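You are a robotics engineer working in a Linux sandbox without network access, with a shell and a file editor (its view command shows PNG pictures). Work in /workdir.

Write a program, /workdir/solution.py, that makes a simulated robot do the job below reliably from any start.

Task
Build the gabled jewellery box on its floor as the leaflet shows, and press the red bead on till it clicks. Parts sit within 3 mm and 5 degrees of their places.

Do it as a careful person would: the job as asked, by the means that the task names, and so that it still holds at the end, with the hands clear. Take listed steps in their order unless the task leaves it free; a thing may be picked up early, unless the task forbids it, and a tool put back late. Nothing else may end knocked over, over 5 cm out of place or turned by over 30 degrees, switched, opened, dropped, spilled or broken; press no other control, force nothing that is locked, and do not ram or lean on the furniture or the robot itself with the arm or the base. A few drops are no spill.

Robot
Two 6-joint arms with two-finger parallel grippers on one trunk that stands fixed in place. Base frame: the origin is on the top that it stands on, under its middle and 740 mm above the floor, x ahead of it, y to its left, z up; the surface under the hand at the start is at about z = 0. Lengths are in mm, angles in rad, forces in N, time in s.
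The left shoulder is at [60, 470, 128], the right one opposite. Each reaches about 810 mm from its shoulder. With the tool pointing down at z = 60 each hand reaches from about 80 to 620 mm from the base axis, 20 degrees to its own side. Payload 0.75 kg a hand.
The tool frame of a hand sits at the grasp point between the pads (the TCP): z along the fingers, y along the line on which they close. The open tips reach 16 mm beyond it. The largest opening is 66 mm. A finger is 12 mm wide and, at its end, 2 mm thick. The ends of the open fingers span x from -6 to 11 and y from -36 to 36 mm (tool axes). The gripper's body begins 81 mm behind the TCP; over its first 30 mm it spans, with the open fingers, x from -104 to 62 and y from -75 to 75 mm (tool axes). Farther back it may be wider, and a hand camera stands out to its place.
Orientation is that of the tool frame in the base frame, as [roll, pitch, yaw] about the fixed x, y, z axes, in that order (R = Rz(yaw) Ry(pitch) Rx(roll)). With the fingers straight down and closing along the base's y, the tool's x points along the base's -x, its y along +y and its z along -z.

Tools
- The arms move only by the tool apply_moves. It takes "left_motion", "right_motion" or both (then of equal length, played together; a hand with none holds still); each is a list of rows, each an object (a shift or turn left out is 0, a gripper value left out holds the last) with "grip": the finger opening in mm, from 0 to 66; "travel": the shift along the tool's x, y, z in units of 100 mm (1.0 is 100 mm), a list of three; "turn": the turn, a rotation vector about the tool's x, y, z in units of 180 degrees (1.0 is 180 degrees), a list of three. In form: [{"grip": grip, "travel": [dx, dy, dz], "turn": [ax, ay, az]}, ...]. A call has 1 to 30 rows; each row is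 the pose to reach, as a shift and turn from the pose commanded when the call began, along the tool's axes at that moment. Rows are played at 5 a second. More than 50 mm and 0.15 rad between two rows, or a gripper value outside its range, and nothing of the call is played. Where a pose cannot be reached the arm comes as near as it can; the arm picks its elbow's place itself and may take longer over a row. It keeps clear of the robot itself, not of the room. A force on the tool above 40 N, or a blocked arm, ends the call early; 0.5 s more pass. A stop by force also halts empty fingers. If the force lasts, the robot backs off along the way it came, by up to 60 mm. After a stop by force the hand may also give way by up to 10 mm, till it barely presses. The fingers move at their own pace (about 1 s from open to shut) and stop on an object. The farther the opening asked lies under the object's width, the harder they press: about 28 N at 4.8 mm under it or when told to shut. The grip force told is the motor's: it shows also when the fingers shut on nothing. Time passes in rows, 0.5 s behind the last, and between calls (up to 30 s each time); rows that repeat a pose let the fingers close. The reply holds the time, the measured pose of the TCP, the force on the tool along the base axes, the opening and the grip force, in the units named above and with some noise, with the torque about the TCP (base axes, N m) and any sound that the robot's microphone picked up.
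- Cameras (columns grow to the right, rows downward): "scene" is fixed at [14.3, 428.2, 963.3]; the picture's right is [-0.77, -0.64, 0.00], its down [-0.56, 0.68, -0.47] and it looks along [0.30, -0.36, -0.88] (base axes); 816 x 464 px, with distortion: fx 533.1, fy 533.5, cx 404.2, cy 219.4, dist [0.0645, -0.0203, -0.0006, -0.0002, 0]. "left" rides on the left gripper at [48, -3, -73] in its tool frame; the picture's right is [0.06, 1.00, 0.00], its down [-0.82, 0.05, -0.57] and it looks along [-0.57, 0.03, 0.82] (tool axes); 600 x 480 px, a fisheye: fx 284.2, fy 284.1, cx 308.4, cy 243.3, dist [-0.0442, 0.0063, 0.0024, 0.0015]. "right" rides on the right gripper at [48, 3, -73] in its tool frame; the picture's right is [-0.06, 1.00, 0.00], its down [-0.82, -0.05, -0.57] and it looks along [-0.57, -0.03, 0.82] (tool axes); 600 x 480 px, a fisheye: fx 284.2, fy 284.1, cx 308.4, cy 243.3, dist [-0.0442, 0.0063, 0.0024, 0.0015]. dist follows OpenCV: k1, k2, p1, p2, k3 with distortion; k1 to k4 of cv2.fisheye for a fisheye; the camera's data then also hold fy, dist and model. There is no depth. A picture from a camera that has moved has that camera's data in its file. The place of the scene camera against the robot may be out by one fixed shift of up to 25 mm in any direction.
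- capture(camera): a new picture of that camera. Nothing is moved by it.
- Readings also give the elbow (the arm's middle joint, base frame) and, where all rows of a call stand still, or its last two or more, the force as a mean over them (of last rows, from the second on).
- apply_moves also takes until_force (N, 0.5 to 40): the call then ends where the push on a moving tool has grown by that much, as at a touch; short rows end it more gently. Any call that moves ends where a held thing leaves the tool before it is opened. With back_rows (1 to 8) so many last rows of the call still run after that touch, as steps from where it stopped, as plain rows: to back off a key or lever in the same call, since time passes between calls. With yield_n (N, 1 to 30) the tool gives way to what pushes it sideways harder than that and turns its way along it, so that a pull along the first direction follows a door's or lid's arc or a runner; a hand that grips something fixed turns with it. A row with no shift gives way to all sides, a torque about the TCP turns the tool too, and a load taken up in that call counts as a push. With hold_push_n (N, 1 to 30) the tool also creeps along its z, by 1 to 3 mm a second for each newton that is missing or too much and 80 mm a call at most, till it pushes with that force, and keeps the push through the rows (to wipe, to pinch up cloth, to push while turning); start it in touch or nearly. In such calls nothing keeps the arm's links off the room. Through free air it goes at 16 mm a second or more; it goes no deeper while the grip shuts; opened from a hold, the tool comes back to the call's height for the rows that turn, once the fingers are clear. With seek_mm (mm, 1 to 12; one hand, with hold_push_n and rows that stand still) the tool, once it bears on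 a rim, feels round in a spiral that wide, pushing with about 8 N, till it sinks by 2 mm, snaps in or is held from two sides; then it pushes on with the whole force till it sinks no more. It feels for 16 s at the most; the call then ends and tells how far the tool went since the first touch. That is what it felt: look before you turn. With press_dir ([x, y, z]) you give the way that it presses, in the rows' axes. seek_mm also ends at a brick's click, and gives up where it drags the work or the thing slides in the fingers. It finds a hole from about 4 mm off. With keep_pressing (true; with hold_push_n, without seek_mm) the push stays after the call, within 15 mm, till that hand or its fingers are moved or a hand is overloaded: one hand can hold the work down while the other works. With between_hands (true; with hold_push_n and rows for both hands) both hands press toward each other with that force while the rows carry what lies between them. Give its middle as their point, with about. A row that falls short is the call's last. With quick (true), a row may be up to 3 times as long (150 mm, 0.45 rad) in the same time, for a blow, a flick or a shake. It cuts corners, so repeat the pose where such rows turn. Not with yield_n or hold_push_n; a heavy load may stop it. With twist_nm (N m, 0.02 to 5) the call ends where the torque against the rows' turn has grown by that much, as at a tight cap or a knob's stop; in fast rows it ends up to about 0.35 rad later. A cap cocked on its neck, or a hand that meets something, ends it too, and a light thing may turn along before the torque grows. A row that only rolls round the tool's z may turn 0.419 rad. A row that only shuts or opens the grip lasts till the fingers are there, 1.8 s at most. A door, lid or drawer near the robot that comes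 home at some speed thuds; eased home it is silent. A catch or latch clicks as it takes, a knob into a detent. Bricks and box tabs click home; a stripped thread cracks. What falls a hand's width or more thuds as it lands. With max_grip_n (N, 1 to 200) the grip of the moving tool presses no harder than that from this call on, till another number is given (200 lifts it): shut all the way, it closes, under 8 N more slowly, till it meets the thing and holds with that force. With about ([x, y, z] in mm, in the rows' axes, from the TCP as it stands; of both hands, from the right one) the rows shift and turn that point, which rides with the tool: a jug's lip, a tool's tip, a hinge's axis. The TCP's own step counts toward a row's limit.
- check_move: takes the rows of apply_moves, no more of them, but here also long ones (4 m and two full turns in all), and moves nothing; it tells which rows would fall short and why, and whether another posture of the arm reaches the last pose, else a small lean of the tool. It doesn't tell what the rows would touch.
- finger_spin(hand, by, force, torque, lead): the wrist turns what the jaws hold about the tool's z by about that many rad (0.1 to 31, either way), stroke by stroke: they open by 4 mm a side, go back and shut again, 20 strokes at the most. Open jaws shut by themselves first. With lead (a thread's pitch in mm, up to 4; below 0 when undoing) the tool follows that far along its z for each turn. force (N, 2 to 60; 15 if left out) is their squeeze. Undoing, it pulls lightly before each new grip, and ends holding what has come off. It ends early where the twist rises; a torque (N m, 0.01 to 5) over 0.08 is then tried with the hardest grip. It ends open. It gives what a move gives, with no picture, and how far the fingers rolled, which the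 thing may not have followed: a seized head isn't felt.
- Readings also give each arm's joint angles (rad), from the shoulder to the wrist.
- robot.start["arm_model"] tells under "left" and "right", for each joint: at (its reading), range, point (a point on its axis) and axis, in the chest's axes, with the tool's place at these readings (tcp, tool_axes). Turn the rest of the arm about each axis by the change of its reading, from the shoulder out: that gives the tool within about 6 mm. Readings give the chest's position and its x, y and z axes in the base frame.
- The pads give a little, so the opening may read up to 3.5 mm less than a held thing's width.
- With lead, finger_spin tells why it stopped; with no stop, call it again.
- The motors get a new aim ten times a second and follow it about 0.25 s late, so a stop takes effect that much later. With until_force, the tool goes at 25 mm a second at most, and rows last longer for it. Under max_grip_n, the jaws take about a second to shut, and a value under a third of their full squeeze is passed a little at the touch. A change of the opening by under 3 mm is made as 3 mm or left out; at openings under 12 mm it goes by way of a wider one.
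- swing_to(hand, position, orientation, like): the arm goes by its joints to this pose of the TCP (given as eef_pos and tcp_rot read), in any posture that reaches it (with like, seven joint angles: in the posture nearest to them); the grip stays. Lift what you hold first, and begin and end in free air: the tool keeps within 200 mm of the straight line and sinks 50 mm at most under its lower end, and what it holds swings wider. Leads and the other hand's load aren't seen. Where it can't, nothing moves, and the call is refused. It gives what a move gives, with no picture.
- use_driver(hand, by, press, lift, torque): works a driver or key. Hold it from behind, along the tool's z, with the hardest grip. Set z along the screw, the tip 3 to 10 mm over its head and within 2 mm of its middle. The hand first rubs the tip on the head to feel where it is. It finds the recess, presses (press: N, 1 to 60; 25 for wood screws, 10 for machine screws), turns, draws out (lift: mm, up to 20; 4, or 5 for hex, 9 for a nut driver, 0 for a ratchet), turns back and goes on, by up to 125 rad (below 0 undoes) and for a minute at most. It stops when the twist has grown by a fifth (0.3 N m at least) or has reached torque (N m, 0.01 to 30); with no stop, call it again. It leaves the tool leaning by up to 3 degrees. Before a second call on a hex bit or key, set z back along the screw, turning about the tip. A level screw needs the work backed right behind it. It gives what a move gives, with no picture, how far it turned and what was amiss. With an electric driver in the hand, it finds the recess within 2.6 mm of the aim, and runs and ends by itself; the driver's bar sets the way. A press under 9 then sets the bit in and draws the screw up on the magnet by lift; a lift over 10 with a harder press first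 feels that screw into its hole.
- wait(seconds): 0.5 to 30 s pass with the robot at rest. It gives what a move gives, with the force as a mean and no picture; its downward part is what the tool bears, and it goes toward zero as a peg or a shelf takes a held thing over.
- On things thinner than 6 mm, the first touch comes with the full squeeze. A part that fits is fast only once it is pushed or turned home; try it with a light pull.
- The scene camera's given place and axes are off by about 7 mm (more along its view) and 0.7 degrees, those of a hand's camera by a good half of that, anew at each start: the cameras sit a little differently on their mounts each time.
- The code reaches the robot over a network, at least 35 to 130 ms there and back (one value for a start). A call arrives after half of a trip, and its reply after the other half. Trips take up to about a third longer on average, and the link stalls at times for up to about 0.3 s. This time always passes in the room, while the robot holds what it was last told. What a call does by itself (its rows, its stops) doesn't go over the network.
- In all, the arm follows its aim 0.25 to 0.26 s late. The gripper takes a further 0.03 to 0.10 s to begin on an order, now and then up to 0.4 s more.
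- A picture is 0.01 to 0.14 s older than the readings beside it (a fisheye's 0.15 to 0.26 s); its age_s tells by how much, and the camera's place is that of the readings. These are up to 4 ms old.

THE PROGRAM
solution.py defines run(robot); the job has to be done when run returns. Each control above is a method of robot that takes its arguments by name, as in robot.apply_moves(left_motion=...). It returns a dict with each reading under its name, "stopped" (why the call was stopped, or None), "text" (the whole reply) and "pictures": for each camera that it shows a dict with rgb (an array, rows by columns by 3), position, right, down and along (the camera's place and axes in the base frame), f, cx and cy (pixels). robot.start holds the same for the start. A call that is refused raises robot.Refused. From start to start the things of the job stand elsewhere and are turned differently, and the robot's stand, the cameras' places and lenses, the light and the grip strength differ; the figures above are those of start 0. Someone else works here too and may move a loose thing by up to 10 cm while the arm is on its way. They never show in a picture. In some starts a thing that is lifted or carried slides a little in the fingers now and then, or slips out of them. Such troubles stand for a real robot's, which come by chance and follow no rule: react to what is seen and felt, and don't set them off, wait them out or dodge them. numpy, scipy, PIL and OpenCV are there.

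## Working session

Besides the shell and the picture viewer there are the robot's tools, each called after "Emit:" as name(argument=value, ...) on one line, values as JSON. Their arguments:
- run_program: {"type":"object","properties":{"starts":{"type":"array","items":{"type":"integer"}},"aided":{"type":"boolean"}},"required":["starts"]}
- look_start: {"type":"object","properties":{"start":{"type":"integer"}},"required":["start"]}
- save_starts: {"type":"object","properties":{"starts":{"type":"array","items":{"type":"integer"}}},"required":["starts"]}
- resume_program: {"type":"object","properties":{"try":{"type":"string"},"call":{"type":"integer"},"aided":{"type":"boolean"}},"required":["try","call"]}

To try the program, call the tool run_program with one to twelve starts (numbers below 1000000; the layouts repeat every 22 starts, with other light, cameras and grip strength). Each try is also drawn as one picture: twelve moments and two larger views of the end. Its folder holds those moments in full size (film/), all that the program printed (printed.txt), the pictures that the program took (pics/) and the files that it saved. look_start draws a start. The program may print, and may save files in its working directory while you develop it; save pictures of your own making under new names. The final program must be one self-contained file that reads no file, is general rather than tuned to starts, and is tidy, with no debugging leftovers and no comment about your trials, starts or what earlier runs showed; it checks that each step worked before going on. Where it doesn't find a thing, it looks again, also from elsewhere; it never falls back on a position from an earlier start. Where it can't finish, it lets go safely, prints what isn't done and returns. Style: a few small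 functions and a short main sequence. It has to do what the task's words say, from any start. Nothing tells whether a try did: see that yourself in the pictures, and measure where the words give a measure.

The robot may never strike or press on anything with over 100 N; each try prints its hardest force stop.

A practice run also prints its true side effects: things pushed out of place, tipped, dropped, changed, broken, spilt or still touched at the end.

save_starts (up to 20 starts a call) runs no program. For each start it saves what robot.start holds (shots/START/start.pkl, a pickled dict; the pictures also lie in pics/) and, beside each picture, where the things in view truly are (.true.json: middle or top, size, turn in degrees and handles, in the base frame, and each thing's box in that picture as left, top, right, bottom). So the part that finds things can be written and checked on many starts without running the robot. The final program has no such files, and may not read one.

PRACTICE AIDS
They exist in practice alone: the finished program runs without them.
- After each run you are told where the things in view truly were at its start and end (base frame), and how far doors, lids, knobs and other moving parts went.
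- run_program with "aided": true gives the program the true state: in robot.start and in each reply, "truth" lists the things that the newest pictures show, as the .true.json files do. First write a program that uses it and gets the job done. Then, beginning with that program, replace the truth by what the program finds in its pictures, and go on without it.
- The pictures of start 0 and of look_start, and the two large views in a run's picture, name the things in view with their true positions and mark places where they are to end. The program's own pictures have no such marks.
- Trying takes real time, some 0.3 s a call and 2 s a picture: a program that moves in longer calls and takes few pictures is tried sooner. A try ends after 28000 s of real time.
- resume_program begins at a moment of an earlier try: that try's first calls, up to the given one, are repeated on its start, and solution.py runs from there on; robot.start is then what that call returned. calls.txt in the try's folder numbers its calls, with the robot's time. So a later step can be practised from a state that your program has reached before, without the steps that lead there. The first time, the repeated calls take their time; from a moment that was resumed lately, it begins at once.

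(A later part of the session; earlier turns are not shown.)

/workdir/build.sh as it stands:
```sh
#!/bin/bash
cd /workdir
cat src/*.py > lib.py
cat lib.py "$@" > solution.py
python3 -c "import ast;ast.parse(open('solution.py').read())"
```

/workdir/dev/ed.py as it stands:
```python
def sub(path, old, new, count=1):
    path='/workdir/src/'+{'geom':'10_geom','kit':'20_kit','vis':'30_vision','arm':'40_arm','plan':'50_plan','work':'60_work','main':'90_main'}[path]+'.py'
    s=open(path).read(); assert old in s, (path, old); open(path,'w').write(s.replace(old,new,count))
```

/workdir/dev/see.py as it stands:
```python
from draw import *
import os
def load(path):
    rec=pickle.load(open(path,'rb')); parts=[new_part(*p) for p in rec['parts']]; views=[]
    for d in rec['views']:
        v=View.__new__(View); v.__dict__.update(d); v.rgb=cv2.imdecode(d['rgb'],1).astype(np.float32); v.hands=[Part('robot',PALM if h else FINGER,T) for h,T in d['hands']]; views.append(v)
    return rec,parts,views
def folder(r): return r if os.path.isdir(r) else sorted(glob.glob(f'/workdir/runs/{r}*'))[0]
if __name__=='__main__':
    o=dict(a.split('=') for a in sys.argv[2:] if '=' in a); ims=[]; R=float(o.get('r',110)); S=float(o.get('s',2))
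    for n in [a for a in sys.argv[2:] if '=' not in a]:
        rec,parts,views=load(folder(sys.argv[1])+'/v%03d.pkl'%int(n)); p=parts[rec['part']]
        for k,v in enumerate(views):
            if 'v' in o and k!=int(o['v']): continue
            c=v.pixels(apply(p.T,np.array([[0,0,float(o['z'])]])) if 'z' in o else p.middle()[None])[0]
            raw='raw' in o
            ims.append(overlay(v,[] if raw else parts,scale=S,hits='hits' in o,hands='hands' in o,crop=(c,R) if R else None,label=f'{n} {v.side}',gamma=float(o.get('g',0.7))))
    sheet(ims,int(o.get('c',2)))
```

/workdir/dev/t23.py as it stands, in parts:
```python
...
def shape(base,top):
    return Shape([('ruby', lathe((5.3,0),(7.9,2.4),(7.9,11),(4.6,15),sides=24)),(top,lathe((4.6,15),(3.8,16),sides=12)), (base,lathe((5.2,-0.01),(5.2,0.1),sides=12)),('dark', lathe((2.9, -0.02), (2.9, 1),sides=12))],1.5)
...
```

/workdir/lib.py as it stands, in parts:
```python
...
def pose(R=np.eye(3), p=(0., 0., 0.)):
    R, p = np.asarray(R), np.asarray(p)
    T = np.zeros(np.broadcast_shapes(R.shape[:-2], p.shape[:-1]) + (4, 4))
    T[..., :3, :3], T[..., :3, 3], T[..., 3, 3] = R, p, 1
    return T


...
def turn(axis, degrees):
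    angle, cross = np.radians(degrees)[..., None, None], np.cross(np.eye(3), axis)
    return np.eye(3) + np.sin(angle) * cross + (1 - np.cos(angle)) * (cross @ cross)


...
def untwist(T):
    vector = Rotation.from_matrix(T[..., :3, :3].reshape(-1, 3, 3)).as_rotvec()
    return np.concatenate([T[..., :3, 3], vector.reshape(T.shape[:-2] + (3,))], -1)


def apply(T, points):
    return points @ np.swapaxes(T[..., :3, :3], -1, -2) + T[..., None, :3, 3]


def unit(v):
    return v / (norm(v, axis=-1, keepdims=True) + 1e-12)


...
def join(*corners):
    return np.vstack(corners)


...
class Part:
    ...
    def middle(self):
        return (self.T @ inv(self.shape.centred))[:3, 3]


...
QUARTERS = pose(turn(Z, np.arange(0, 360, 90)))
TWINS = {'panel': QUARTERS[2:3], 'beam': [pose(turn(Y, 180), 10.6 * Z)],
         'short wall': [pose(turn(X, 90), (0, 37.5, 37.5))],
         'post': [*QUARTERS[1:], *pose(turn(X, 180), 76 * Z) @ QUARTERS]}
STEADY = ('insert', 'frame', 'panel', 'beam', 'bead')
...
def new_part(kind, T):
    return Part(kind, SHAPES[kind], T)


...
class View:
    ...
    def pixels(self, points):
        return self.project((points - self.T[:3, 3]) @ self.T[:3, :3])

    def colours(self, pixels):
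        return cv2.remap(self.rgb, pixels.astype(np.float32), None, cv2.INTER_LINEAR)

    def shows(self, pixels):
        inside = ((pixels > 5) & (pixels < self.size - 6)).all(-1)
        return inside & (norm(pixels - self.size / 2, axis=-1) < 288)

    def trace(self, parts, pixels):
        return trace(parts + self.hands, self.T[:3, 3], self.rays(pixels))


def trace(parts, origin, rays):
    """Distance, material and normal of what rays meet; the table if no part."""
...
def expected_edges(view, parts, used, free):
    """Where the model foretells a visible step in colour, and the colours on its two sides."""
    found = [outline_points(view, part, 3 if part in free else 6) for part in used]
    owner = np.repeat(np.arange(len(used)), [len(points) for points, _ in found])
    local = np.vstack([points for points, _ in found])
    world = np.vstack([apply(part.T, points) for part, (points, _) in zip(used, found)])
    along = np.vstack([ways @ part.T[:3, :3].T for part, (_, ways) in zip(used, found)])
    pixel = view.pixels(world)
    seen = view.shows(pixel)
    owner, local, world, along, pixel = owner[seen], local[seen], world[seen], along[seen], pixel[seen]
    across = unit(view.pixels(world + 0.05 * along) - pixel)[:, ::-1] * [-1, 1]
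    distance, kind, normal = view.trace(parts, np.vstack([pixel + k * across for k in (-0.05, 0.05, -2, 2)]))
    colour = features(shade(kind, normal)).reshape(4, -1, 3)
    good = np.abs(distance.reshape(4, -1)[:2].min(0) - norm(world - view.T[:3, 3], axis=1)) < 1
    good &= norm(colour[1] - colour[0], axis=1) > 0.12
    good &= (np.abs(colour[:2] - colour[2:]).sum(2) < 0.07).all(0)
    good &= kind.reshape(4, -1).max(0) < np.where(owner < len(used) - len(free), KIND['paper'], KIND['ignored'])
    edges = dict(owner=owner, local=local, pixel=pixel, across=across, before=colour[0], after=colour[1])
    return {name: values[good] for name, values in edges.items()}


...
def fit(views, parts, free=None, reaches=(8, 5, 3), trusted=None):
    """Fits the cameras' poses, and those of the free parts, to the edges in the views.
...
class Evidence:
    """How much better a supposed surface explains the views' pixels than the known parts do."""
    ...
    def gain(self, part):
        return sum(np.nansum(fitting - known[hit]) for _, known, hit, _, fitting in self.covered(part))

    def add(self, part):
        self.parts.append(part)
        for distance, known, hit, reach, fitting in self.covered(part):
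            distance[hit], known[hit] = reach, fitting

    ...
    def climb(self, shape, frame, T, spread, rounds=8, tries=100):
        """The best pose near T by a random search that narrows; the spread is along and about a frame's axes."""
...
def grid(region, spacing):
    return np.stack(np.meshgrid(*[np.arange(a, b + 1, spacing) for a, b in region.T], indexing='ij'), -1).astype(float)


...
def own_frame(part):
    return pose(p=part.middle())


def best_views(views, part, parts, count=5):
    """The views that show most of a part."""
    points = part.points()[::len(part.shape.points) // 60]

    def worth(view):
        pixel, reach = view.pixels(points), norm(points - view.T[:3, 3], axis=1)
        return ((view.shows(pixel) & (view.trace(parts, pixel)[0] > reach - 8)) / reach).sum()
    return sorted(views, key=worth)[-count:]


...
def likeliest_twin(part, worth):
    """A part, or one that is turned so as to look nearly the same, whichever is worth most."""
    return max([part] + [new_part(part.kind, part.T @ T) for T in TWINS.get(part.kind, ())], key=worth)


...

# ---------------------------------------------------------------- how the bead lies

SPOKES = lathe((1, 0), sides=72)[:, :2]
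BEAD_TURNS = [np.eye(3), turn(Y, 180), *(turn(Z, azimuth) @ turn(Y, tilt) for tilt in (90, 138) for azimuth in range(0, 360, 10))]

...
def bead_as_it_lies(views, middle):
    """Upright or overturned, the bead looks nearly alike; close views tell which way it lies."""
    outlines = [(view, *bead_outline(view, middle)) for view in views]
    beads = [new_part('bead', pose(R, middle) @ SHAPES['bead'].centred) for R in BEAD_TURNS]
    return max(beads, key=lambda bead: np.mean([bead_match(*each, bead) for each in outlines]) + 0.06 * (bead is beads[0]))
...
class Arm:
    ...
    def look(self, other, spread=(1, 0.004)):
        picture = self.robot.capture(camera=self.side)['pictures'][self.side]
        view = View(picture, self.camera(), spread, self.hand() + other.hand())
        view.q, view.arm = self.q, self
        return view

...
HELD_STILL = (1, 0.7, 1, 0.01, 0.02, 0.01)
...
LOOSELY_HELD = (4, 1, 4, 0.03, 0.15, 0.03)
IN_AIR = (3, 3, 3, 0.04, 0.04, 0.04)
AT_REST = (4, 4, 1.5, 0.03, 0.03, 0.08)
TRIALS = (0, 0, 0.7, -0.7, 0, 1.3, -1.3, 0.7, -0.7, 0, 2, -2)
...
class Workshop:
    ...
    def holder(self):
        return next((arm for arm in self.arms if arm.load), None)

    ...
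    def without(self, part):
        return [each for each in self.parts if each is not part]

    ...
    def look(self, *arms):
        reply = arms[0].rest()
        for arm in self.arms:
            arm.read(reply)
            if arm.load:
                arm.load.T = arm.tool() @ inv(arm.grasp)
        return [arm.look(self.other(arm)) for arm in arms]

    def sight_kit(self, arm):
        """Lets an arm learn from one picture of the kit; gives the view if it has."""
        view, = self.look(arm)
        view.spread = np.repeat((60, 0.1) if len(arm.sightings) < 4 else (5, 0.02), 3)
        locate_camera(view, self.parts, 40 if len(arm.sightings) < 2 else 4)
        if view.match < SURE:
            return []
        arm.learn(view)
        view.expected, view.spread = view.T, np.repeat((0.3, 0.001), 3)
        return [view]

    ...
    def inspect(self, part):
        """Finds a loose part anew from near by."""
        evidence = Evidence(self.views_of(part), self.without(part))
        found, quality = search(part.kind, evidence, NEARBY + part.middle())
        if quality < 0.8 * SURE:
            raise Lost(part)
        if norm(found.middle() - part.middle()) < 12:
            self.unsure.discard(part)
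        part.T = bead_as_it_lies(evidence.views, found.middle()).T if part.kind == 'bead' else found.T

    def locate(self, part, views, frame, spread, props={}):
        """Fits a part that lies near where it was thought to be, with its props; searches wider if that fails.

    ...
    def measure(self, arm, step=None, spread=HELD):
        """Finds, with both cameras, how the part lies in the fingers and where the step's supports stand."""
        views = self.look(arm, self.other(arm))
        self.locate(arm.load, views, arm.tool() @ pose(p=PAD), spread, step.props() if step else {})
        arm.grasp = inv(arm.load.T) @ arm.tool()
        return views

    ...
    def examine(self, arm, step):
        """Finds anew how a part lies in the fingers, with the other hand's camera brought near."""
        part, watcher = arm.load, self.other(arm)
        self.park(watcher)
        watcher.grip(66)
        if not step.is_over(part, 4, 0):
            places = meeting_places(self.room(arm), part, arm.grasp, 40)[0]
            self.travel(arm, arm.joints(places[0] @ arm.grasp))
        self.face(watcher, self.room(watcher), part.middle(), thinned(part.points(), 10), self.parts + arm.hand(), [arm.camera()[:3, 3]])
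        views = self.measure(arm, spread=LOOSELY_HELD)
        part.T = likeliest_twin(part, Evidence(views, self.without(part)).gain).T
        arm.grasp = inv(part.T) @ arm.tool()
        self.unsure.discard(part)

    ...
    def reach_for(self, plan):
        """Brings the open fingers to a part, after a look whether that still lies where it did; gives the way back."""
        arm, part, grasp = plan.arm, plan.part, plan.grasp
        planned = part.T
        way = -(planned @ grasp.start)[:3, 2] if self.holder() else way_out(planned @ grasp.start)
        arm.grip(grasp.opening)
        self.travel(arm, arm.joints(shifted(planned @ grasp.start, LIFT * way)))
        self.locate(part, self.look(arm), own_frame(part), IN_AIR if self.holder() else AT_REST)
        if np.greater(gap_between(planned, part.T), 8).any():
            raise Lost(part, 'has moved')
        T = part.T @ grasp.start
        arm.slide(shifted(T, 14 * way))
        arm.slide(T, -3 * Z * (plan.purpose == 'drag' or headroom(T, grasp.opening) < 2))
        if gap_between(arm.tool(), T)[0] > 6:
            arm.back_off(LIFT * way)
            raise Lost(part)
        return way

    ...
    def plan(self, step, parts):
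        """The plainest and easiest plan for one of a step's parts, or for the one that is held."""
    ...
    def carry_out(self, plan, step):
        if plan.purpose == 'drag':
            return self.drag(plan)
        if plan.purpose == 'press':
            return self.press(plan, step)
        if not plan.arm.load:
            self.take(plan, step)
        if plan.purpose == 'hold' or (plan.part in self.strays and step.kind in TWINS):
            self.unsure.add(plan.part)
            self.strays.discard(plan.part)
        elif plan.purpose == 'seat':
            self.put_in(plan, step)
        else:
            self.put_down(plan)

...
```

```bash
cd /workdir/dev && export OMP_NUM_THREADS=1 && cat > t46.py <<'EOF'
"""groove contrast (mean of lands) + flip gain, also on upright posts of known turn"""
from see import *
def contrast(view, T, others):
    points = apply(T, grid(np.array([(-8, -6, 6), (-8, 6, 70)]), 1)[0, :, ::2]); back = view.T[:3, 3] - points; pixel = view.pixels(points)
    shown = view.shows(pixel) & (unit(back) @ -T[:3, 0] > 0.35) & (view.trace(others, pixel.reshape(-1, 2))[0].reshape(pixel.shape[:2]) > norm(back, axis=-1) - 2)
    light = np.log(view.colours(pixel).sum(-1) + 20)[:, shown.all(0)]
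    if light.shape[1] < 6: return None
    return np.median(light[[0,1,-2,-1]].mean(0) - light[4:9].mean(0)), np.median(np.minimum(light[:2].mean(0), light[-2:].mean(0)) - light[4:9].mean(0))
G,P,F=[],[],[]
for d in sorted(glob.glob('/workdir/runs/042*')):
    for f in sorted(glob.glob(d+'/v*.pkl'))[:34]:
        r=pickle.load(open(f,'rb'))
        if r['parts'][r['part']][0]!='post' or r['tag']!='locate' or len(r['views'])<2 or 'start24' in d: continue
        if tuple(r['spread']) in (HELD_STILL,): continue
        rec,parts,views=load(f); p=parts[rec['part']]; others=[o for o in parts if o is not p]
        for k,T in enumerate(p.T@QUARTERS):
            for v in views:
                c=contrast(v,T,others)
                if c: (G if k in (0,3) else P).append(c)
        if len(F)<40: ev=Evidence(views,others); F.append(ev.gain(p)-ev.gain(new_part('post',p.T@pose(turn(X,180),76*Z)@QUARTERS[3])))
for name,a in (('groove',G),('plain',P)): print(name,len(a),np.percentile(a,[0,2,10,50,90,98,100],axis=0).T.round(2))
print(np.sort(F).round())
for run in ('037','042_start24/','043'):
    for d in sorted(glob.glob(f'/workdir/runs/{run}*')):
      for f in sorted(glob.glob(d+'/v*.pkl'))[:100]:
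        r=pickle.load(open(f,'rb'))
        if r['parts'][r['part']][0]!='post' or not (r['tag']=='inspect' or tuple(r['spread'])==LOOSELY_HELD): continue
        rec,parts,views=load(f); p=parts[rec['part']]; others=[o for o in parts if o is not p]
        ev=Evidence(views,others)
        print(f[14:], r['tag'][:3], ' | '.join(' '.join('%.2f'%c[0] for c in [contrast(v,T,others) for v in views] if c) for T in p.T@QUARTERS), 'flip %.0f'%(ev.gain(p)-ev.gain(new_part('post',p.T@pose(turn(X,180),76*Z)@QUARTERS[3]))))
EOF
python3 -c "
from see import *
T=pose(turn(X,180),76*Z)
for k in range(4): print(k,((T@QUARTERS[k])[:3,:3]@np.array([-X,Y]).T).T.round())"
timeout 550 python3 t46.py 2>&1 | cut -c1-250 | head -50
```

```text
0 [[-1.  0.  0.]
 [ 0. -1.  0.]]
1 [[-0.  1. -0.]
 [-1. -0.  0.]]
2 [[ 1.  0. -0.]
 [-0.  1. -0.]]
3 [[ 0. -1.  0.]
 [ 1.  0. -0.]]
groove 120 [[ 0.06  0.11  0.56  0.95  1.32  1.44  1.46]
 [-0.28 -0.09  0.48  0.87  1.19  1.35  1.43]]
plain 51 [[-0.24 -0.23 -0.18 -0.09  0.17  0.28  0.31]
 [-0.45 -0.36 -0.29 -0.2   0.01  0.05  0.06]]
[-223. -135. -122. -120. -106.  -98.  -88.  -81.  -73.   35.  143.  232.  330.  401.  423.  600.  688.  712.  739.  878. 1012. 1054. 1136. 1174. 1189. 1214. 1280. 1411. 1528. 1532. 1746. 2420. 2450.
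 2555. 2586. 2841. 3011. 3025. 3083. 3108.]
037_start13/v029.pkl ins 2.18 1.39 1.16 | 0.57 0.67 |  | 0.02 flip 1919
037_start13/v031.pkl loc 0.21 |  |  |  flip 314
037_start4/v035.pkl ins  |  |  |  flip -249
037_start4/v037.pkl ins 1.61 0.64 1.87 |  |  | 0.67 0.42 flip 1515
037_start4/v038.pkl ins 1.88 0.78 1.87 |  |  | 0.31 0.38 flip 1753
043_start0/v004.pkl ins 0.66 | 0.81 1.18 0.59 | -0.11 |  flip 1743
043_start0/v006.pkl loc  | 0.79 | 0.03 |  flip -923
043_start13/v028.pkl ins 2.29 1.61 0.72 | -0.10 |  | 0.49 flip 1929
043_start13/v030.pkl loc 0.41 | -0.02 |  |  flip 857
043_start4/v021.pkl ins 0.46 | 1.76 0.57 1.62 | -0.10 |  flip 1742
043_start4/v030.pkl loc  | 0.66 | -0.16 |  flip 47
043_start4/v032.pkl loc 1.55 |  |  | 0.73 0.85 flip 1596
043_start4/v092.pkl ins 0.67 | 1.68 0.45 1.92 | -0.11 |  flip 1254
043_start4/v094.pkl loc 0.70 | 1.00 |  |  flip -602
043_start4/v096.pkl loc  | 0.18 | 0.17 |  flip 1338
043_start9/v004.pkl ins 0.65 |  | -0.08 | 1.95 0.97 1.19 flip 1340
043_start9/v029.pkl loc 1.38 |  |  | 0.44 flip -632
```

```bash
cd /workdir && awk '$1>=468 && $1<=650' runs/043_start4/log.txt | grep -v -E "grip|watch" | sed -E 's/^ *([0-9]+) +[0-9]+ +/\1 /; s/ (long |short )?[a-z]+ q/ q/; s/OFF //' | cut -c1-130
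```

```text
468 v058 q0.71 d4.9/1.0  0.73/1.0
469 slide l miss [1.6 -0.1 -0.5][0.0 -0.0 -0.0] F [6 -5 -3] gap 17.0
470 slide l miss [1.0 0.7 -0.1][0.2 0.3 0.1] F [8 -5 -2] gap 17.0
473 slide r miss [0.2 -0.6 1.1][0.3 -0.3 -0.1] F [2 5 -1] gap 17.0
480 v059 q0.37 d6.2/3.2 [-1.2 -2.9 23.4][1.4 -2.7 1.4] 0.60/0.5 0.83/0.2
484 v060 q0.39 d3.7/0.9 [2.8 5.0 20.5][0.6 -0.8 0.4] 0.65/1.2 0.71/0.3
488 v061 q0.32 d0.5/0.1 [-0.2 0.2 18.3][-0.9 -0.3 -0.1] 0.61/0.9 0.76/0.1
492 v062 q0.49 d0.5/0.9 [-0.2 0.1 4.4][-0.8 -0.0 0.0] 0.62/0.7 0.75/0.2
496 v063 q0.45 d0.3/0.2 [0.4 0.4 3.9][-0.5 0.1 -0.0] 0.61/0.8 0.76/0.5
497 sink [-0.0 -0.0 -8.9] F [3 -4 9]
500 v064 q0.38 d1.6/2.3 [0.9 -1.7 0.4][-0.3 -0.3 -2.1] 0.53/0.9 0.64/0.4
504 v065 q0.49 d1.0/0.5 [0.1 0.9 3.6][0.5 0.2 -2.3] 0.64/0.9 0.79/0.2
508 v066 q0.46 d1.9/2.0 [0.0 1.3 -2.9][2.3 0.0 -0.6] 0.63/1.0 0.80/0.5
512 v067 q0.46 d0.5/0.3 [0.2 2.4 5.8][0.3 -0.5 -0.2] 0.62/0.6 0.80/0.6
516 v068 q0.44 d0.3/0.4 [-0.3 -0.2 6.4][-0.1 -0.9 -0.1] 0.58/0.7 0.82/0.6
520 v069 q0.48 d0.1/0.1 [-0.1 0.3 4.0][-0.1 -0.8 0.1] 0.64/0.7 0.80/0.6
521 sink [-0.0 -0.0 -9.0] F [3 -3 5]
524 v070 q0.37 d1.5/1.3 [0.7 0.1 -1.8][0.5 -1.4 -0.4] 0.68/0.9 0.60/0.5
525 sink [-0.0 -0.0 -3.0] F [3 -3 5]
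528 v071 q0.39 d1.4/1.1 [1.8 0.1 -3.2][0.9 -2.5 -0.5] 0.57/0.5 0.75/0.7
532 v072 q0.42 d1.3/1.1 [2.1 3.2 2.6][2.6 -2.7 -0.5] 0.62/0.4 0.77/0.7
536 v073 q0.40 d0.4/0.2 [0.3 0.5 2.8][-0.0 -0.3 -0.1] 0.68/0.9 0.83/0.4
537 sink [-0.0 -0.0 -7.8] F [2 -0 4]
540 v074 q0.45 d1.7/1.8 [1.6 -0.4 -1.6][-0.5 -0.5 1.8] 0.60/1.3 0.74/0.5
541 sink [-0.0 -0.0 -3.0] F [2 -2 5]
544 v075 q0.42 d1.6/0.9 [2.8 -0.2 -3.6][0.0 -1.1 2.0] 0.65/0.6 0.71/0.6
545 sink [-1.9 0.0 -8.0] F [1 -2 4]
548 v076 q0.40 d7.3/9.5 [-1.9 5.7 -8.8][8.4 3.2 3.0] 0.69/1.0 0.73/0.9
549 sink [1.4 -4.1 -16.0] F [1 -1 4]
552 v077 q0.68 d14.5/11.2 [-2.2 16.0 -21.8][19.4 3.3 1.4] 0.68/1.0 0.75/0.3
553 sink [1.5 -11.3 -16.0] F [-5 7 2]
556 v078 q0.89 d13.6/11.5 [-2.8 21.2 -38.0][31.5 4.8 -0.2] 0.70/0.7 0.67/0.6
557 sink [2.0 -14.8 -16.0] F [-5 10 8]
560 v079 q0.74 d1.1/1.0 [4.0 4.0 -39.9][30.4 4.9 -0.3] 0.48/0.3 0.73/0.8
562 stir [-3.9 -4.2 -0.0] F [0 2 3]
565 v080 q0.72 d4.3/4.4 [-0.7 2.5 -43.1][26.7 4.1 0.4] 0.58/0.5 0.72/0.8
566 sink [0.4 -1.9 -6.0] F [-1 5 7]
569 v081 q0.79 d0.8/0.2 [-0.2 1.4 -43.4][26.4 4.3 0.3] 0.64/0.8 0.71/0.6
570 stir [0.3 -1.6 -0.0] F [2 -1 6]
573 v082 q0.75 d3.7/3.7 [-0.1 -5.0 -47.4][22.8 4.3 0.1] 0.60/0.6 0.72/0.5
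574 sink [0.0 3.4 -6.0] F [4 -2 10]
577 v083 q0.77 d0.5/0.3 [0.0 -5.5 -48.3][22.2 4.6 0.3] 0.63/0.8 0.71/0.4
578 stir [-0.1 5.3 -0.0] F [1 -1 1]
581 v084 q0.77 d16.3/16.0 [-2.5 -9.9 -67.1][7.9 4.8 0.0] 0.71/0.8 0.68/0.7
583 slide l miss [1.0 -0.5 -6.1][0.4 0.5 0.3] F [1 1 -3] gap 17.0
586 v085 q-1.00 d0.0/0.0 [-0.0 -0.0 -70.1][0.0 0.0 0.1] 0.48/1.5 0.63/0.9
599 v086 q0.28 d3.0/2.4 [-2.5 -0.9 -71.9][0.5 -1.4 -1.8] 0.64/0.6 0.42/0.7 0.56/1.0
599 PLAN seat long wall left from [-45 -1 70] az-90 t40 pad [0 0 60]  -> [-41 0 66] az-90 t40 cost 0.02 cpu 270
604 v087 q0.37 d0.6/1.0 [-3.1 -0.8 -71.7][0.5 -1.5 -0.8] 0.50/1.2
605 slide l miss [1.2 0.4 0.4][0.2 -0.1 -0.1] F [1 -1 3] gap 17.0
606 slide l miss [1.2 0.2 -0.7][0.0 -0.1 -0.0] F [1 -0 2] gap 17.0
609 slide l miss [0.8 1.0 2.6][0.1 -0.2 0.3] F [0 -0 -4] gap 17.0
609 TROUBLE Lost('the long wall is not where it was') take <- carry_out [-45 4 145] [-140 -410 270]
623 v088 q0.39 d2.7/5.8 [2.4 -0.0 -75.5][-0.3 -5.2 -2.3] 0.57/0.8 0.48/0.5 0.39/0.8
623 PLAN seat long wall left from [-42 -0 66] az-86 t40 pad [0 0 60]  -> [-41 0 66] az-90 t40 cost 0.02 cpu 276
628 v089 q0.43 d1.0/1.9 [1.4 0.1 -75.4][-0.2 -5.4 -0.4] 0.60/1.1
629 slide l miss [1.9 1.8 0.6][0.2 -0.2 -0.1] F [1 -0 3] gap 17.0
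630 slide l miss [1.0 -0.2 -0.6][-0.2 0.1 0.3] F [0 -0 2] gap 17.0
633 slide l miss [1.5 0.9 2.9][0.1 -0.3 0.4] F [0 0 -4] gap 17.0
633 TROUBLE Lost('the long wall is not where it was') take <- carry_out [-46 5 142] [-140 -412 270]
647 v090 q-1.00 d0.0/0.0 [-0.0 -0.0 -76.0][0.0 0.0 0.1] 0.66/0.6 0.36/0.9 0.49/0.9
647 TROUBLE Lost('the long wall is not where it was') locate <- locate <- check <- make_sure [-140 553 268] [-52 20 144]
```

```bash
cd /workdir/dev && export OMP_NUM_THREADS=1 && python3 see.py 043_start4 58 59 63 r=170 s=1.3 c=3
```

```text
(no output)
```

View /workdir/my/a.png

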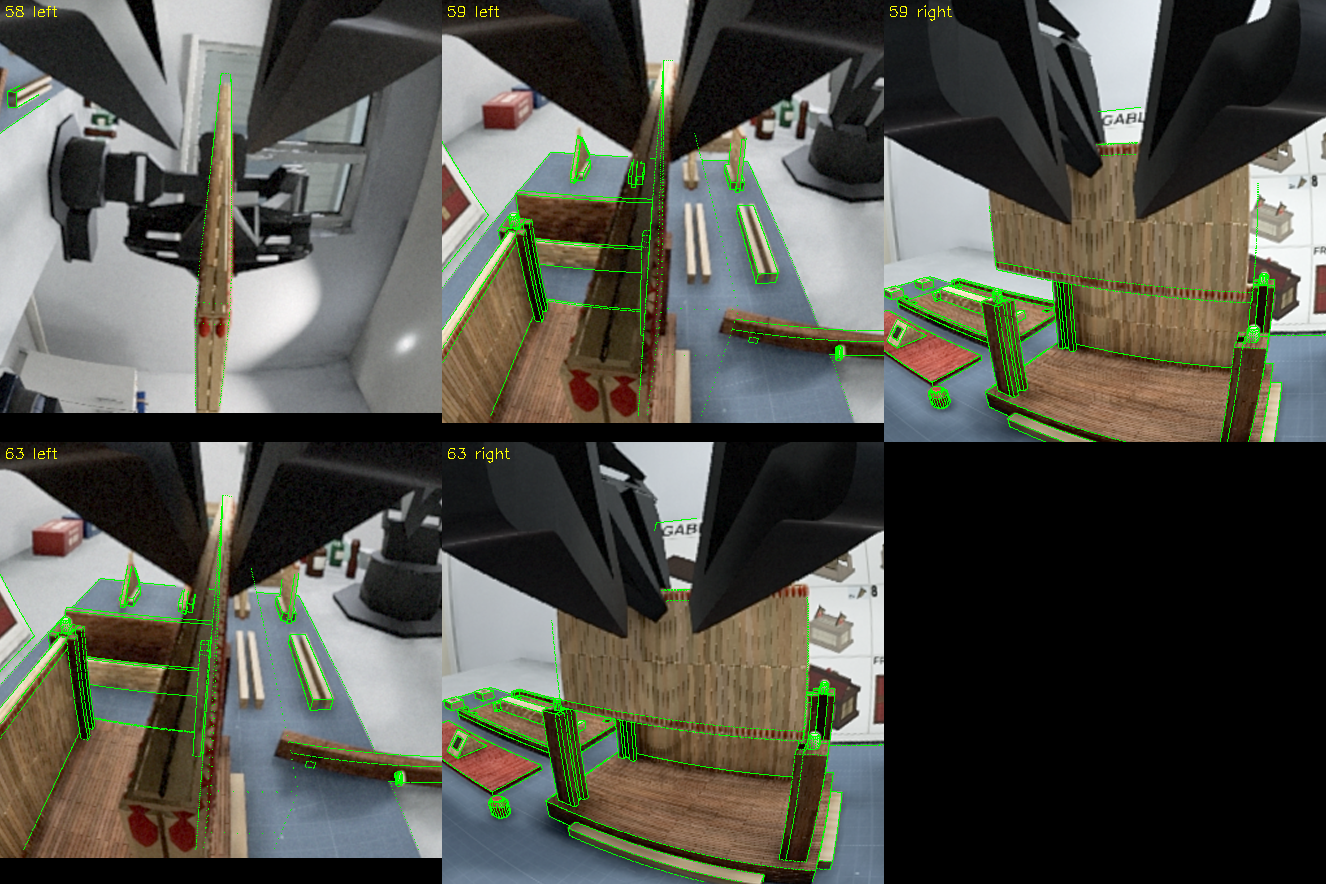

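```bash
cd /workdir && SKIP="grip|slide|shift|sink|bear|watch|stir| v[0-9]+ .* q0.*OFF" W=230 dev/lg 043_start4 9 | awk '$1>1990' | head -90; grep -E "DROP|found|PLAN (hold|drag|put)" runs/043_start13/log.txt runs/043_start0/log.txt | cut -c6-190
```

```text
2137 STEP 9 frame
2150 v395 INSPECT q0.79 [73.9 240.1 24.0] up [-0.00 -0.00 1.00] gain [107556] cpu 651
2150 PLAN seat frame left from [74 240 24] az-90 t50 pad [0 0 19]  -> [0 0 116] az-90 t50 cost 0.00 cpu 651
2154 v396 q0.80 d1.6/0.1  0.79/0.4
2160 DROP frame at [15 187 156] of 2 swings, length 308
2161 >> apply_moves None left joints allow a turn about the tool's z of: [1.571, -4.538] | heard: thud | stops so far: 1, the hardest at 56 N
2161 TROUBLE Trouble('left the tool (practice)') travel <- put_in <- carry_out [16 192 170] [-141 -412 269]
2208 found 397 frame[22 188 42][0.2 0.1 1.0] missing [] cpu 685
2219 v398 INSPECT q0.79 [21.6 187.1 41.9] up [-0.22 -0.06 0.97] gain [103956] cpu 698
2219 PLAN seat frame left from [22 187 42] az-99 t55 pad [0 0 19]  -> [0 0 116] az-90 t50 cost 0.02 cpu 698
2224 v399 q0.73 d0.7/0.2  0.71/0.3
2260 STEP 10 gable
2260 PLAN seat gable right from [-5 -352 44] az-90 t65 pad [0 0 28]  -> [0 62 138] az-0 t65 cost 0.86 cpu 711
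2266 v407 q0.91 d3.8/0.5  0.69/0.7
2305 STEP 11 gable
2305 PLAN seat gable right from [70 -352 44] az0 t0 pad [0 0 28]  -> [0 -62 138] az0 t0 cost 0.59 cpu 721
2311 v416 q0.77 d0.3/0.2  0.78/0.1
2316 DROP gable at [19 -298 82] of 2 swings, length 340
2317 TROUBLE Trouble('left the tool (practice)') travel <- put_in <- carry_out [-140 553 269] [17 -295 91]
2320 >> swing_to stopped (right hand): the held thing left the tool; the commanded pose is now the measured one stops so far: 1, the hardest at 56 N | stopped (right hand): the held thing left the tool; the commanded pose is now t
2320 TROUBLE Trouble('stopped (right hand): the held thing left the tool; the commanded pose is now the measured  moved <- swing <- travel <- travel <- examine <- make_sure [-140 553 269] [9 -281 97]
2365 found 417 gable[19 -298 45][0.0 -0.0 1.0] missing [] cpu 769
2376 v418 INSPECT q0.80 [18.8 -298.3 44.7] up [-0.01 -0.00 1.00] gain [8994] cpu 779
2376 PLAN seat gable right from [19 -298 45] az26 t0 pad [0 0 28]  -> [0 -62 138] az0 t0 cost 0.57 cpu 779
2381 v419 q0.92 d1.2/0.6  0.80/0.9
2420 STEP 12 panel
2433 v428 INSPECT q0.95 [-36.5 240.5 24.9] up [0.00 -0.00 1.00] gain [52459 49820] cpu 799
2445 v429 INSPECT q0.87 [-201.2 167.6 19.8] up [-0.15 -0.03 0.99] gain [45331 42505] cpu 809
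2445 PLAN put down panel left from [-36 241 25] az-179 t5 pad [3 0 16]  -> [-55 225 24] az30 t5 cost 1.10 cpu 810
2450 v430 q0.97 d0.9/0.5  0.82/1.1
2455 DROP panel at [-50 229 73] of 1 swings, length 26
2456 TROUBLE Trouble('left the tool (practice)') travel <- put_down <- carry_out [-52 229 85] [-142 -412 270]
2503 found 431 panel[-50 231 25][-0.0 -0.0 1.0] missing [] cpu 853
2514 v432 INSPECT q0.88 [-50.4 230.8 25.0] up [-0.00 -0.00 1.00] gain [47465 44739] cpu 864
2514 PLAN put down panel left from [-50 231 25] az-23 t5 pad [3 0 16]  -> [-55 225 24] az30 t5 cost 0.94 cpu 865
2519 v433 q0.98 d1.0/0.1  0.88/0.8
2527 v434 q0.86 d0.5/0.5  0.79/0.5 0.80/0.8
2542 v435 INSPECT q0.94 [-56.0 223.2 25.0] up [0.00 -0.00 1.00] gain [51395 48708] cpu 875
2542 PLAN seat panel right from [-56 223 25] az30 t55 pad [3 0 16]  -> [34 -0 143] az-0 t10 cost 0.75 cpu 876
2548 v436 q0.92 d0.3/0.5  0.88/0.9
2585 STEP 13 panel
2585 PLAN seat panel left from [-201 168 20] az165 t22 pad [3 0 16]  -> [-34 0 143] az0 t75 cost 0.55 cpu 888
2591 v444 q0.98 d0.5/0.4  0.94/0.4
2628 STEP 14 beam
2642 v452 INSPECT q0.91 [-173.4 -55.5 20.0] up [0.99 0.12 0.05] gain [18976 18606] cpu 909
2642 PLAN seat beam right from [-173 -55 20] az-91 t23 pad [0 0 20]  -> [0 0 170] az-0 t65 cost 7.43 cpu 909
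2646 v453 q0.94 d0.6/0.1  0.76/0.5
2657 v454 q0.84 d1.8/2.8  0.67/0.2 0.82/0.9
2657 EXAMINED pad [-1 1 20] change 1.8/2.8
2657 PLAN seat beam right from hand pad [-1 1 20]  -> [0 0 170] az-3 t64 cost 0.20 cpu 912
2684 STEP 15 bead
2698 v461 INSPECT q0.65 [-79.1 126.4 20.5] up [-0.00 0.01 1.00] gain [749] cpu 928
2698 PLAN seat bead right from [-79 126 20] az-0 t30 pad [0 0 12]  -> [0 0 180] az90 t30 cost 0.92 cpu 928
2704 v462 q0.87 d0.9/0.4  0.74/0.2
2711 DROP bead at [-51 41 200] of 3 swings, length 273
2712 TROUBLE Trouble('left the tool (practice)') travel <- put_in <- carry_out [-139 552 271] [-52 41 213]
2750 REFUSED swing_to it found no way there; nothing moved
2751 REFUSED swing_to it found no way there; nothing moved
2757 found 463 post[-93 90 28][1.0 0.0 -0.2] bead[-196 -37 9][0.0 0.0 1.0] missing [] cpu 1009
043_start13/log.txt:  46    68 found 1 frame[73 240 24][-0.0 -0.0 1.0] insert[77 -205 38][0.0 0.0 1.0] panel[-36 240 25][0.0 0.0 1.0] panel[-124 240 25][-0.0 0.0 1.0] beam[-199 35 11][0
043_start13/log.txt: 186   254 DROP post at [-2 198 100] of 2 swings, length 339
043_start13/log.txt: 234   314 found 27 post[48 161 27][0.0 -1.0 -0.0] missing [] cpu 161
043_start13/log.txt: 246   360 PLAN hold post left from [48 161 28] az36 t0 pad [0 0 10]   cost 3.28 cpu 184
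043_start13/log.txt: 316   467 DROP long wall at [10 -125 141] of 3 swings, length 290
043_start13/log.txt: 365   530 found 40 long wall[10 -143 59][-0.0 -0.1 1.0] missing [] cpu 227
043_start13/log.txt: 651   881 DROP insert at [17 -40 166] of 2 swings, length 292
043_start13/log.txt: 700   944 found 98 insert[5 -20 90][0.0 0.6 0.8] missing [] cpu 337
043_start13/log.txt: 887  1217 DROP gable at [7 -274 90] of 2 swings, length 322
043_start13/log.txt: 936  1280 found 133 gable[8 -274 45][-0.0 0.0 1.0] missing [] cpu 450
043_start13/log.txt:1011  1416 PLAN put down panel left from [-36 240 25] az180 t10 pad [3 0 16]  -> [-5 225 24] az30 t10 cost 0.70 cpu 486
043_start13/log.txt:1103  1548 DROP panel at [-117 219 106] of 3 swings, length 307
043_start13/log.txt:1150  1609 found 161 panel[-116 219 25][-0.0 0.0 1.0] missing [] cpu 565
043_start13/log.txt:1415  2032 REFUSED swing_to it found no way there; nothing moved
043_start13/log.txt:1416  2034 REFUSED swing_to it found no way there; nothing moved
043_start13/log.txt:1417  2035 REFUSED swing_to it found no way there; nothing moved
043_start13/log.txt:1434  2062 DROP bead at [-120 136 87] of 3 swings, length 377
043_start13/log.txt:1480  2120 found 219 bead[-118 136 20][-0.0 -0.0 1.0] missing [] cpu 711
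043_start0/log.txt:  46    70 found 1 frame[73 240 24][-0.0 0.0 1.0] insert[53 -199 38][0.0 -0.0 1.0] panel[-36 240 25][0.0 -0.0 1.0] panel[-157 243 25][-0.0 -0.0 1.0] beam[-221 -125 11
043_start0/log.txt:  57   114 DROP post at [-11 141 106] of 3 swings, length 495
043_start0/log.txt: 105   176 found 3 post[16 111 31][0.1 -1.0 0.3] missing [] cpu 162
043_start0/log.txt: 116   220 PLAN hold post left from [15 111 30] az-179 t9 pad [0 0 24]   cost 2.41 cpu 182
043_start0/log.txt: 362   516 DROP long wall at [-101 -74 145] of 2 swings, length 253
043_start0/log.txt: 405   571 found 51 long wall[-101 -69 49][0.0 -0.0 1.0] missing [] cpu 241
043_start0/log.txt: 651   886 DROP insert at [11 -166 155] of 2 swings, length 268
043_start0/log.txt: 700   950 found 101 insert[16 -174 42][0.1 0.0 1.0] missing [] cpu 323
043_start0/log.txt:1087  1585 REFUSED swing_to it found no way there; nothing moved
```

```bash
cd /workdir && awk '$1>=2757' runs/043_start4/log.txt | grep -v -E "grip|watch|slide" | cut -c1-190 | head -40; cd dev; export OMP_NUM_THREADS=1; python3 see.py 043_start4 464 r=120 s=1.6 c=3
```

```text
2757  3885 found 463 post[-93 90 28][1.0 0.0 -0.2] bead[-196 -37 9][0.0 0.0 1.0] missing [] cpu 1009
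2757  3885 STEP 3 post
2770  3934   v464 INSPECT post q0.67 [-92.9 89.5 28.4] up [0.98 0.00 -0.21] gain [6677 5997 5995 6674 5301 5968 5948 5281] cpu 1027
2770  3934 PLAN hold post left from [-93 89 28] az8 t12 pad [0 0 52]   cost 0.42 cpu 1034
2775  3963   v465 post q0.94 d0.5/0.7 OFF [-6.5 14.9 11.0][137.4 8.1 -109.5] 0.76/1.0
2786  3974   v466 post q0.84 d0.9/1.0  0.87/1.0 0.69/0.3
2786  3974 EXAMINED pad [-0 -0 51] change 0.7/1.0
2786  3974 PLAN hold post right from OTHER pad [0 0 10]   cost 2.46 cpu 1047
2792  3994   v467 post q0.83 d1.0/1.1  0.84/0.3
2805  4008   v468 post q0.70 d0.4/0.6  0.79/0.3 0.73/0.7
2805  4008 EXAMINED pad [-0 1 10] change 0.4/0.6
2805  4008 PLAN hold post left from OTHER pad [0 0 64]   cost 0.09 cpu 1057
2811  4026   v469 post q0.58 d1.4/0.9 OFF [-25.5 -14.1 220.9][134.5 -33.3 -110.7] 0.83/0.4
2824  4041   v470 post q0.66 d3.2/2.9  0.78/0.8 0.84/0.4
2824  4041 EXAMINED pad [-1 -0 61] change 2.3/2.9
2824  4041 PLAN hold post right from OTHER pad [0 0 10]   cost 2.11 cpu 1069
2830  4060   v471 post q0.76 d1.0/0.3  0.73/0.0
2842  4074   v472 post q0.60 d0.8/0.6  0.64/0.5 0.77/1.0
2842  4074 EXAMINED pad [-1 0 11] change 1.0/90.3
2842  4074 PLAN hold post left from OTHER pad [0 0 52]   cost 0.09 cpu 1079
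2848  4091   v473 post q0.54 d2.4/0.8 OFF [-10.6 25.7 189.7][-89.0 -25.4 97.9] 0.69/0.7
2860  4106   v474 post q0.58 d2.1/0.6  0.68/0.5 0.84/0.6
2860  4106 EXAMINED pad [0 0 52] change 1.8/0.6
2860  4106 PLAN hold post right from OTHER pad [0 0 10]   cost 2.07 cpu 1092
2866  4126   v475 post q0.74 d0.7/0.6  0.82/0.6
2878  4139   v476 post q0.60 d0.8/1.0 OFF [-18.4 11.3 249.8][-101.2 -8.7 76.1] 0.76/0.6 0.68/0.7
2878  4139 EXAMINED pad [-0 1 12] change 1.6/91.0
2878  4139 PLAN hold post left from OTHER pad [0 0 64]   cost 0.05 cpu 1102
2884  4154   v477 post q0.70 d1.5/0.4  0.76/1.0
2896  4169   v478 post q0.63 d2.0/0.9  0.69/0.8 0.78/0.5
2896  4169 EXAMINED pad [-0 -1 60] change 2.3/89.9
2896  4169 PLAN hold post right from OTHER pad [0 0 10]   cost 2.04 cpu 1115
2902  4189   v479 post q0.77 d0.9/0.3  0.85/0.6
2914  4202   v480 post q0.62 d1.5/0.4  0.82/0.8 0.74/1.0
2914  4202 EXAMINED pad [-0 1 11] change 2.0/89.9
2914  4202 PLAN hold post left from OTHER pad [0 0 52]   cost 0.08 cpu 1124
2920  4217   v481 post q0.61 d1.5/0.7  0.75/1.0
2933  4232   v482 post q0.57 d2.3/1.0  0.71/1.4 0.81/0.6
2933  4232 EXAMINED pad [-1 -2 50] change 2.1/90.6
2933  4232 PLAN hold post right from OTHER pad [0 0 10]   cost 2.04 cpu 1137
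```

View /workdir/my/a.png

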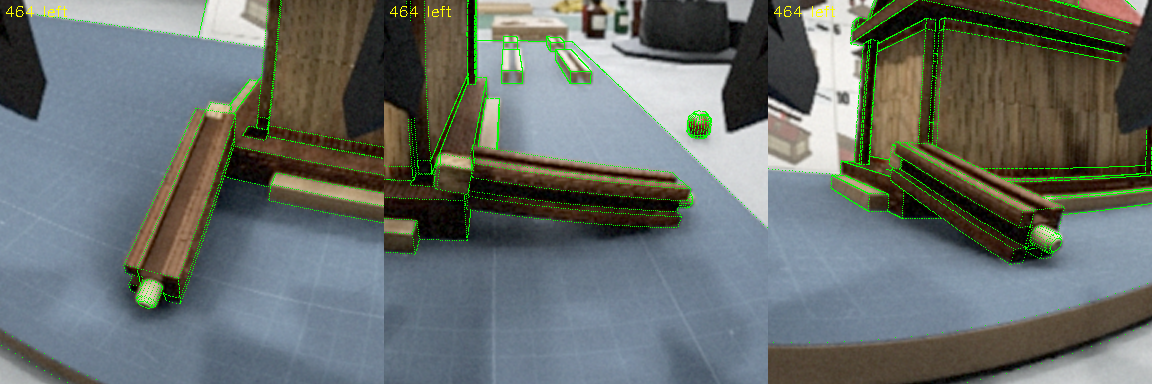

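```bash
cd /workdir/dev && export OMP_NUM_THREADS=1 && cp -r ../src ../old/src_d && cat > e1.py <<'EOF'
from ed import sub
sub('vis', """    seen = view.shows(pixel)
    owner, local""", """    seen = view.shows(pixel) & (norm(world - view.T[:3, 3], axis=1) > 35)
    owner, local""")
sub('vis', """

# ---------------------------------------------------------------- how the bead lies
""", """

# ---------------------------------------------------------------- where a post's grooves are

POST_FACE = grid(np.array([(-8, -6, 6), (-8, 6, 70)]), 1)[0, :, ::2]


def groove_sign(view, T, others):
    \"\"\"Above 0 if the -x face of a post in pose T is darker along its middle, below 0 if not; 0 if it is out of sight.\"\"\"
    points = apply(T, POST_FACE)
    back, pixels = view.T[:3, 3] - points, view.pixels(points)
    free = view.trace(others, pixels.reshape(-1, 2))[0].reshape(points.shape[:2]) > norm(back, axis=-1) - 2
    shown = (free & view.shows(pixels) & (unit(back) @ T[:3, 0] < -0.35)).all(0)
    if shown.sum() < 6:
        return 0
    light = np.log(view.colours(pixels).sum(-1) + 20)[:, shown]
    return min(np.median(light[[0, 1, -2, -1]].mean(0) - light[4:9].mean(0)) - 0.18, 0.4)


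def as_grooved(views, post, others):
    \"\"\"A post's pose, turned about its length so that its grooves lie where the views show them.\"\"\"
    signs = np.array([sum(groove_sign(view, T, others) for view in views) for T in post.T @ QUARTERS])
    return post.T @ QUARTERS[(signs + np.roll(signs, 1) + [0.25, 0, 0, 0]).argmax()]


# ---------------------------------------------------------------- how the bead lies
""")
sub('work', """IN_AIR = (3, 3, 3, 0.04, 0.04, 0.04)
""", """IN_SIGHT = (3, 3, 0.7, 0.03, 0.03, 0.04)
""")
sub('work', """        self.locate(part, self.look(arm), own_frame(part), IN_AIR if self.holder() else AT_REST)
""", """        view, = self.look(arm)
        self.locate(part, [view], sight_frame(view, part), IN_SIGHT)
""")
sub('vis', """def best_views(""", """def sight_frame(view, part):
    \"\"\"A frame in a part's middle whose z runs along the line of sight, where one view tells little.\"\"\"
    return pose(Rotation.align_vectors([part.middle() - view.T[:3, 3]], [Z])[0].as_matrix(), part.middle())


def best_views(""")
sub('work', """        part.T = bead_as_it_lies(evidence.views, found.middle()).T if part.kind == 'bead' else found.T
""", """        part.T = bead_as_it_lies(evidence.views, found.middle()).T if part.kind == 'bead' else found.T
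        if part.kind == 'post':
            part.T = as_grooved(evidence.views, part, self.without(part))
""")
sub('work', """        views = self.measure(arm, spread=LOOSELY_HELD)
        part.T = likeliest_twin(part, Evidence(views, self.without(part)).gain).T
""", """        views, others = self.measure(arm, spread=LOOSELY_HELD), self.without(part)
        part.T = as_grooved(views, part, others) if part.kind == 'post' else likeliest_twin(part, Evidence(views, others).gain).T
""")
sub('work', """        if plan.purpose == 'hold' or (plan.part in self.strays and step.kind in TWINS):
            self.unsure.add(plan.part)
            self.strays.discard(plan.part)
""", """        if plan.purpose == 'hold' or (plan.part in self.strays and step.kind in STEADY and step.kind in TWINS):
            self.unsure.add(plan.part)
            self.strays -= {plan.part} if step.kind in STEADY else set()
""")
EOF
python3 e1.py; cd ..; grep -n "strays" src/*.py; ./build.sh; cd dev; cat > t47.py <<'EOF'
"""refit measure views, near and wide"""
from see import *
for n in sys.argv[2:]:
    f=folder(sys.argv[1])+'/v%03d.pkl'%int(n); row=[]
    for wide in (0,1):
        rec,parts,views=load(f); T1=parts[rec['part']].T; parts=[new_part(*p) for p in rec['before']]; p=parts[rec['part']]; T0=p.T; frame=rec['frame']; spread=rec['spread']
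        for v in views: v.T=v.expected
        if wide: p.T=Evidence(views,[o for o in parts if o is not p]).climb(p.shape,frame,T0,3*np.array(spread))
        free={p:(p.T@inv(T0)@frame,spread)}
        for i,(seat,play) in zip(rec['supports'],rec['props']): parts[i].T=seat; free[parts[i]]=(seat,play)
        q=fit(views,parts,free,(12,8,5,3)[wide:],[parts[i] for i in rec['fixed']])
        row.append('q%s %s'%(np.round(q,2),untwist(inv(T1)@p.T)*[1,1,1,57,57,57]))
    print(n,p.kind,' | '.join(row))
EOF
python3 t47.py 043_start4 59 60 61 62 63 64 66 70
```

```text
src/60_work.py:32:        self.fixed, self.unsure, self.strays = self.parts[:2], set(), set()
src/60_work.py:154:                    self.strays.add(part)
src/60_work.py:462:        if plan.purpose == 'hold' or (plan.part in self.strays and step.kind in STEADY and step.kind in TWINS):
src/60_work.py:464:            self.strays -= {plan.part} if step.kind in STEADY else set()
59 long wall q[0.62 0.87 0.73] [ 0.36  3.36 -0.19 -0.73  1.79 -2.06] | q[0.48 0.86 0.71] [-5.38 -3.35  1.64  0.49  7.89  1.  ]
60 long wall q[0.6  0.67 0.72] [-0.06 -0.16 -0.44 -0.73 -0.07  0.16] | q[0.42 0.85 0.71] [ 2.13  0.56 -0.76  0.48 -1.1   1.72]
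61 long wall q[0.54 0.66 0.7 ] [-0.44 -0.52 -0.49 -0.88  0.11  0.09] | q[0.39 0.65 0.7 ] [ 2.55 -4.92 -1.44 -0.32 -2.61  1.63]
62 long wall q[0.55 0.49 0.67] [-0.2   0.15  0.    0.15 -0.06  0.25] | q[0.52 0.83 0.7 ] [-0.61 -3.2   0.11  0.08  1.82 -0.25]
63 long wall q[0.52 0.81 0.8 ] [ 0.83 -0.59 -0.1  -0.52 -0.18 -0.53] | q[0.37 0.85 0.78] [ 1.87 -1.1   0.41  1.92  2.18  1.29]
64 long wall q[0.49 0.82 0.78] [-0.29  0.02  0.19  0.    0.03 -0.16] | q[0.35 0.5  0.76] [ 15.98  16.23  -7.08  -4.31 -10.32  -6.35]
66 long wall q[0.55 0.84 0.75] [ 0.01  0.02 -0.03 -0.15 -0.02 -0.13] | q[0.47 0.84 0.75] [-2.18 -0.41  1.07 -0.39  2.24 -0.88]
70 long wall q[0.55 0.86 0.72] [-0.68  0.16  0.56  0.44  0.94  0.1 ] | q[0.51 0.81 0.68] [ 2.66  7.73 -1.71 -0.21  6.23 -1.04]
```

```bash
cd /workdir/dev && export OMP_NUM_THREADS=1 && cat > t48.py <<'EOF'
from see import *
ims=[]
for n in sys.argv[2:]:
    rec,parts,views=load(folder(sys.argv[1])+'/v%03d.pkl'%int(n)); p=parts[rec['part']]
    for v in views:
        im=cv2.resize((255*(v.rgb/255)**0.7).astype(np.uint8),None,fx=1.2,fy=1.2)
        for a,b in p.shape.edges[:12,:2]:
            P=v.pixels(apply(p.T,np.linspace(p.shape.corners[a],p.shape.corners[b],200)))*1.2
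            cv2.polylines(im,[P.round().astype(np.int32)],False,(0,255,0),1)
        e=v.edges; own=e['owner']==e['owner'].max()-len(rec['supports'])
        for f,g in zip(e['found'][own],e['good'][own]): cv2.circle(im,tuple((f*1.2).round().astype(int)),2,(0,0,255) if g else (255,0,255),-1)
        ims.append(im); print((inv(p.T)@v.T)[:3,3])
cv2.imwrite('../my/a.png',np.vstack([np.hstack(ims[k:k+2]) for k in range(0,len(ims),2)])[...,::-1])
EOF
python3 t48.py 043_start4 63
```

```text
[ 3.25 88.29 92.43]
[-166.15  -89.53   84.42]
```

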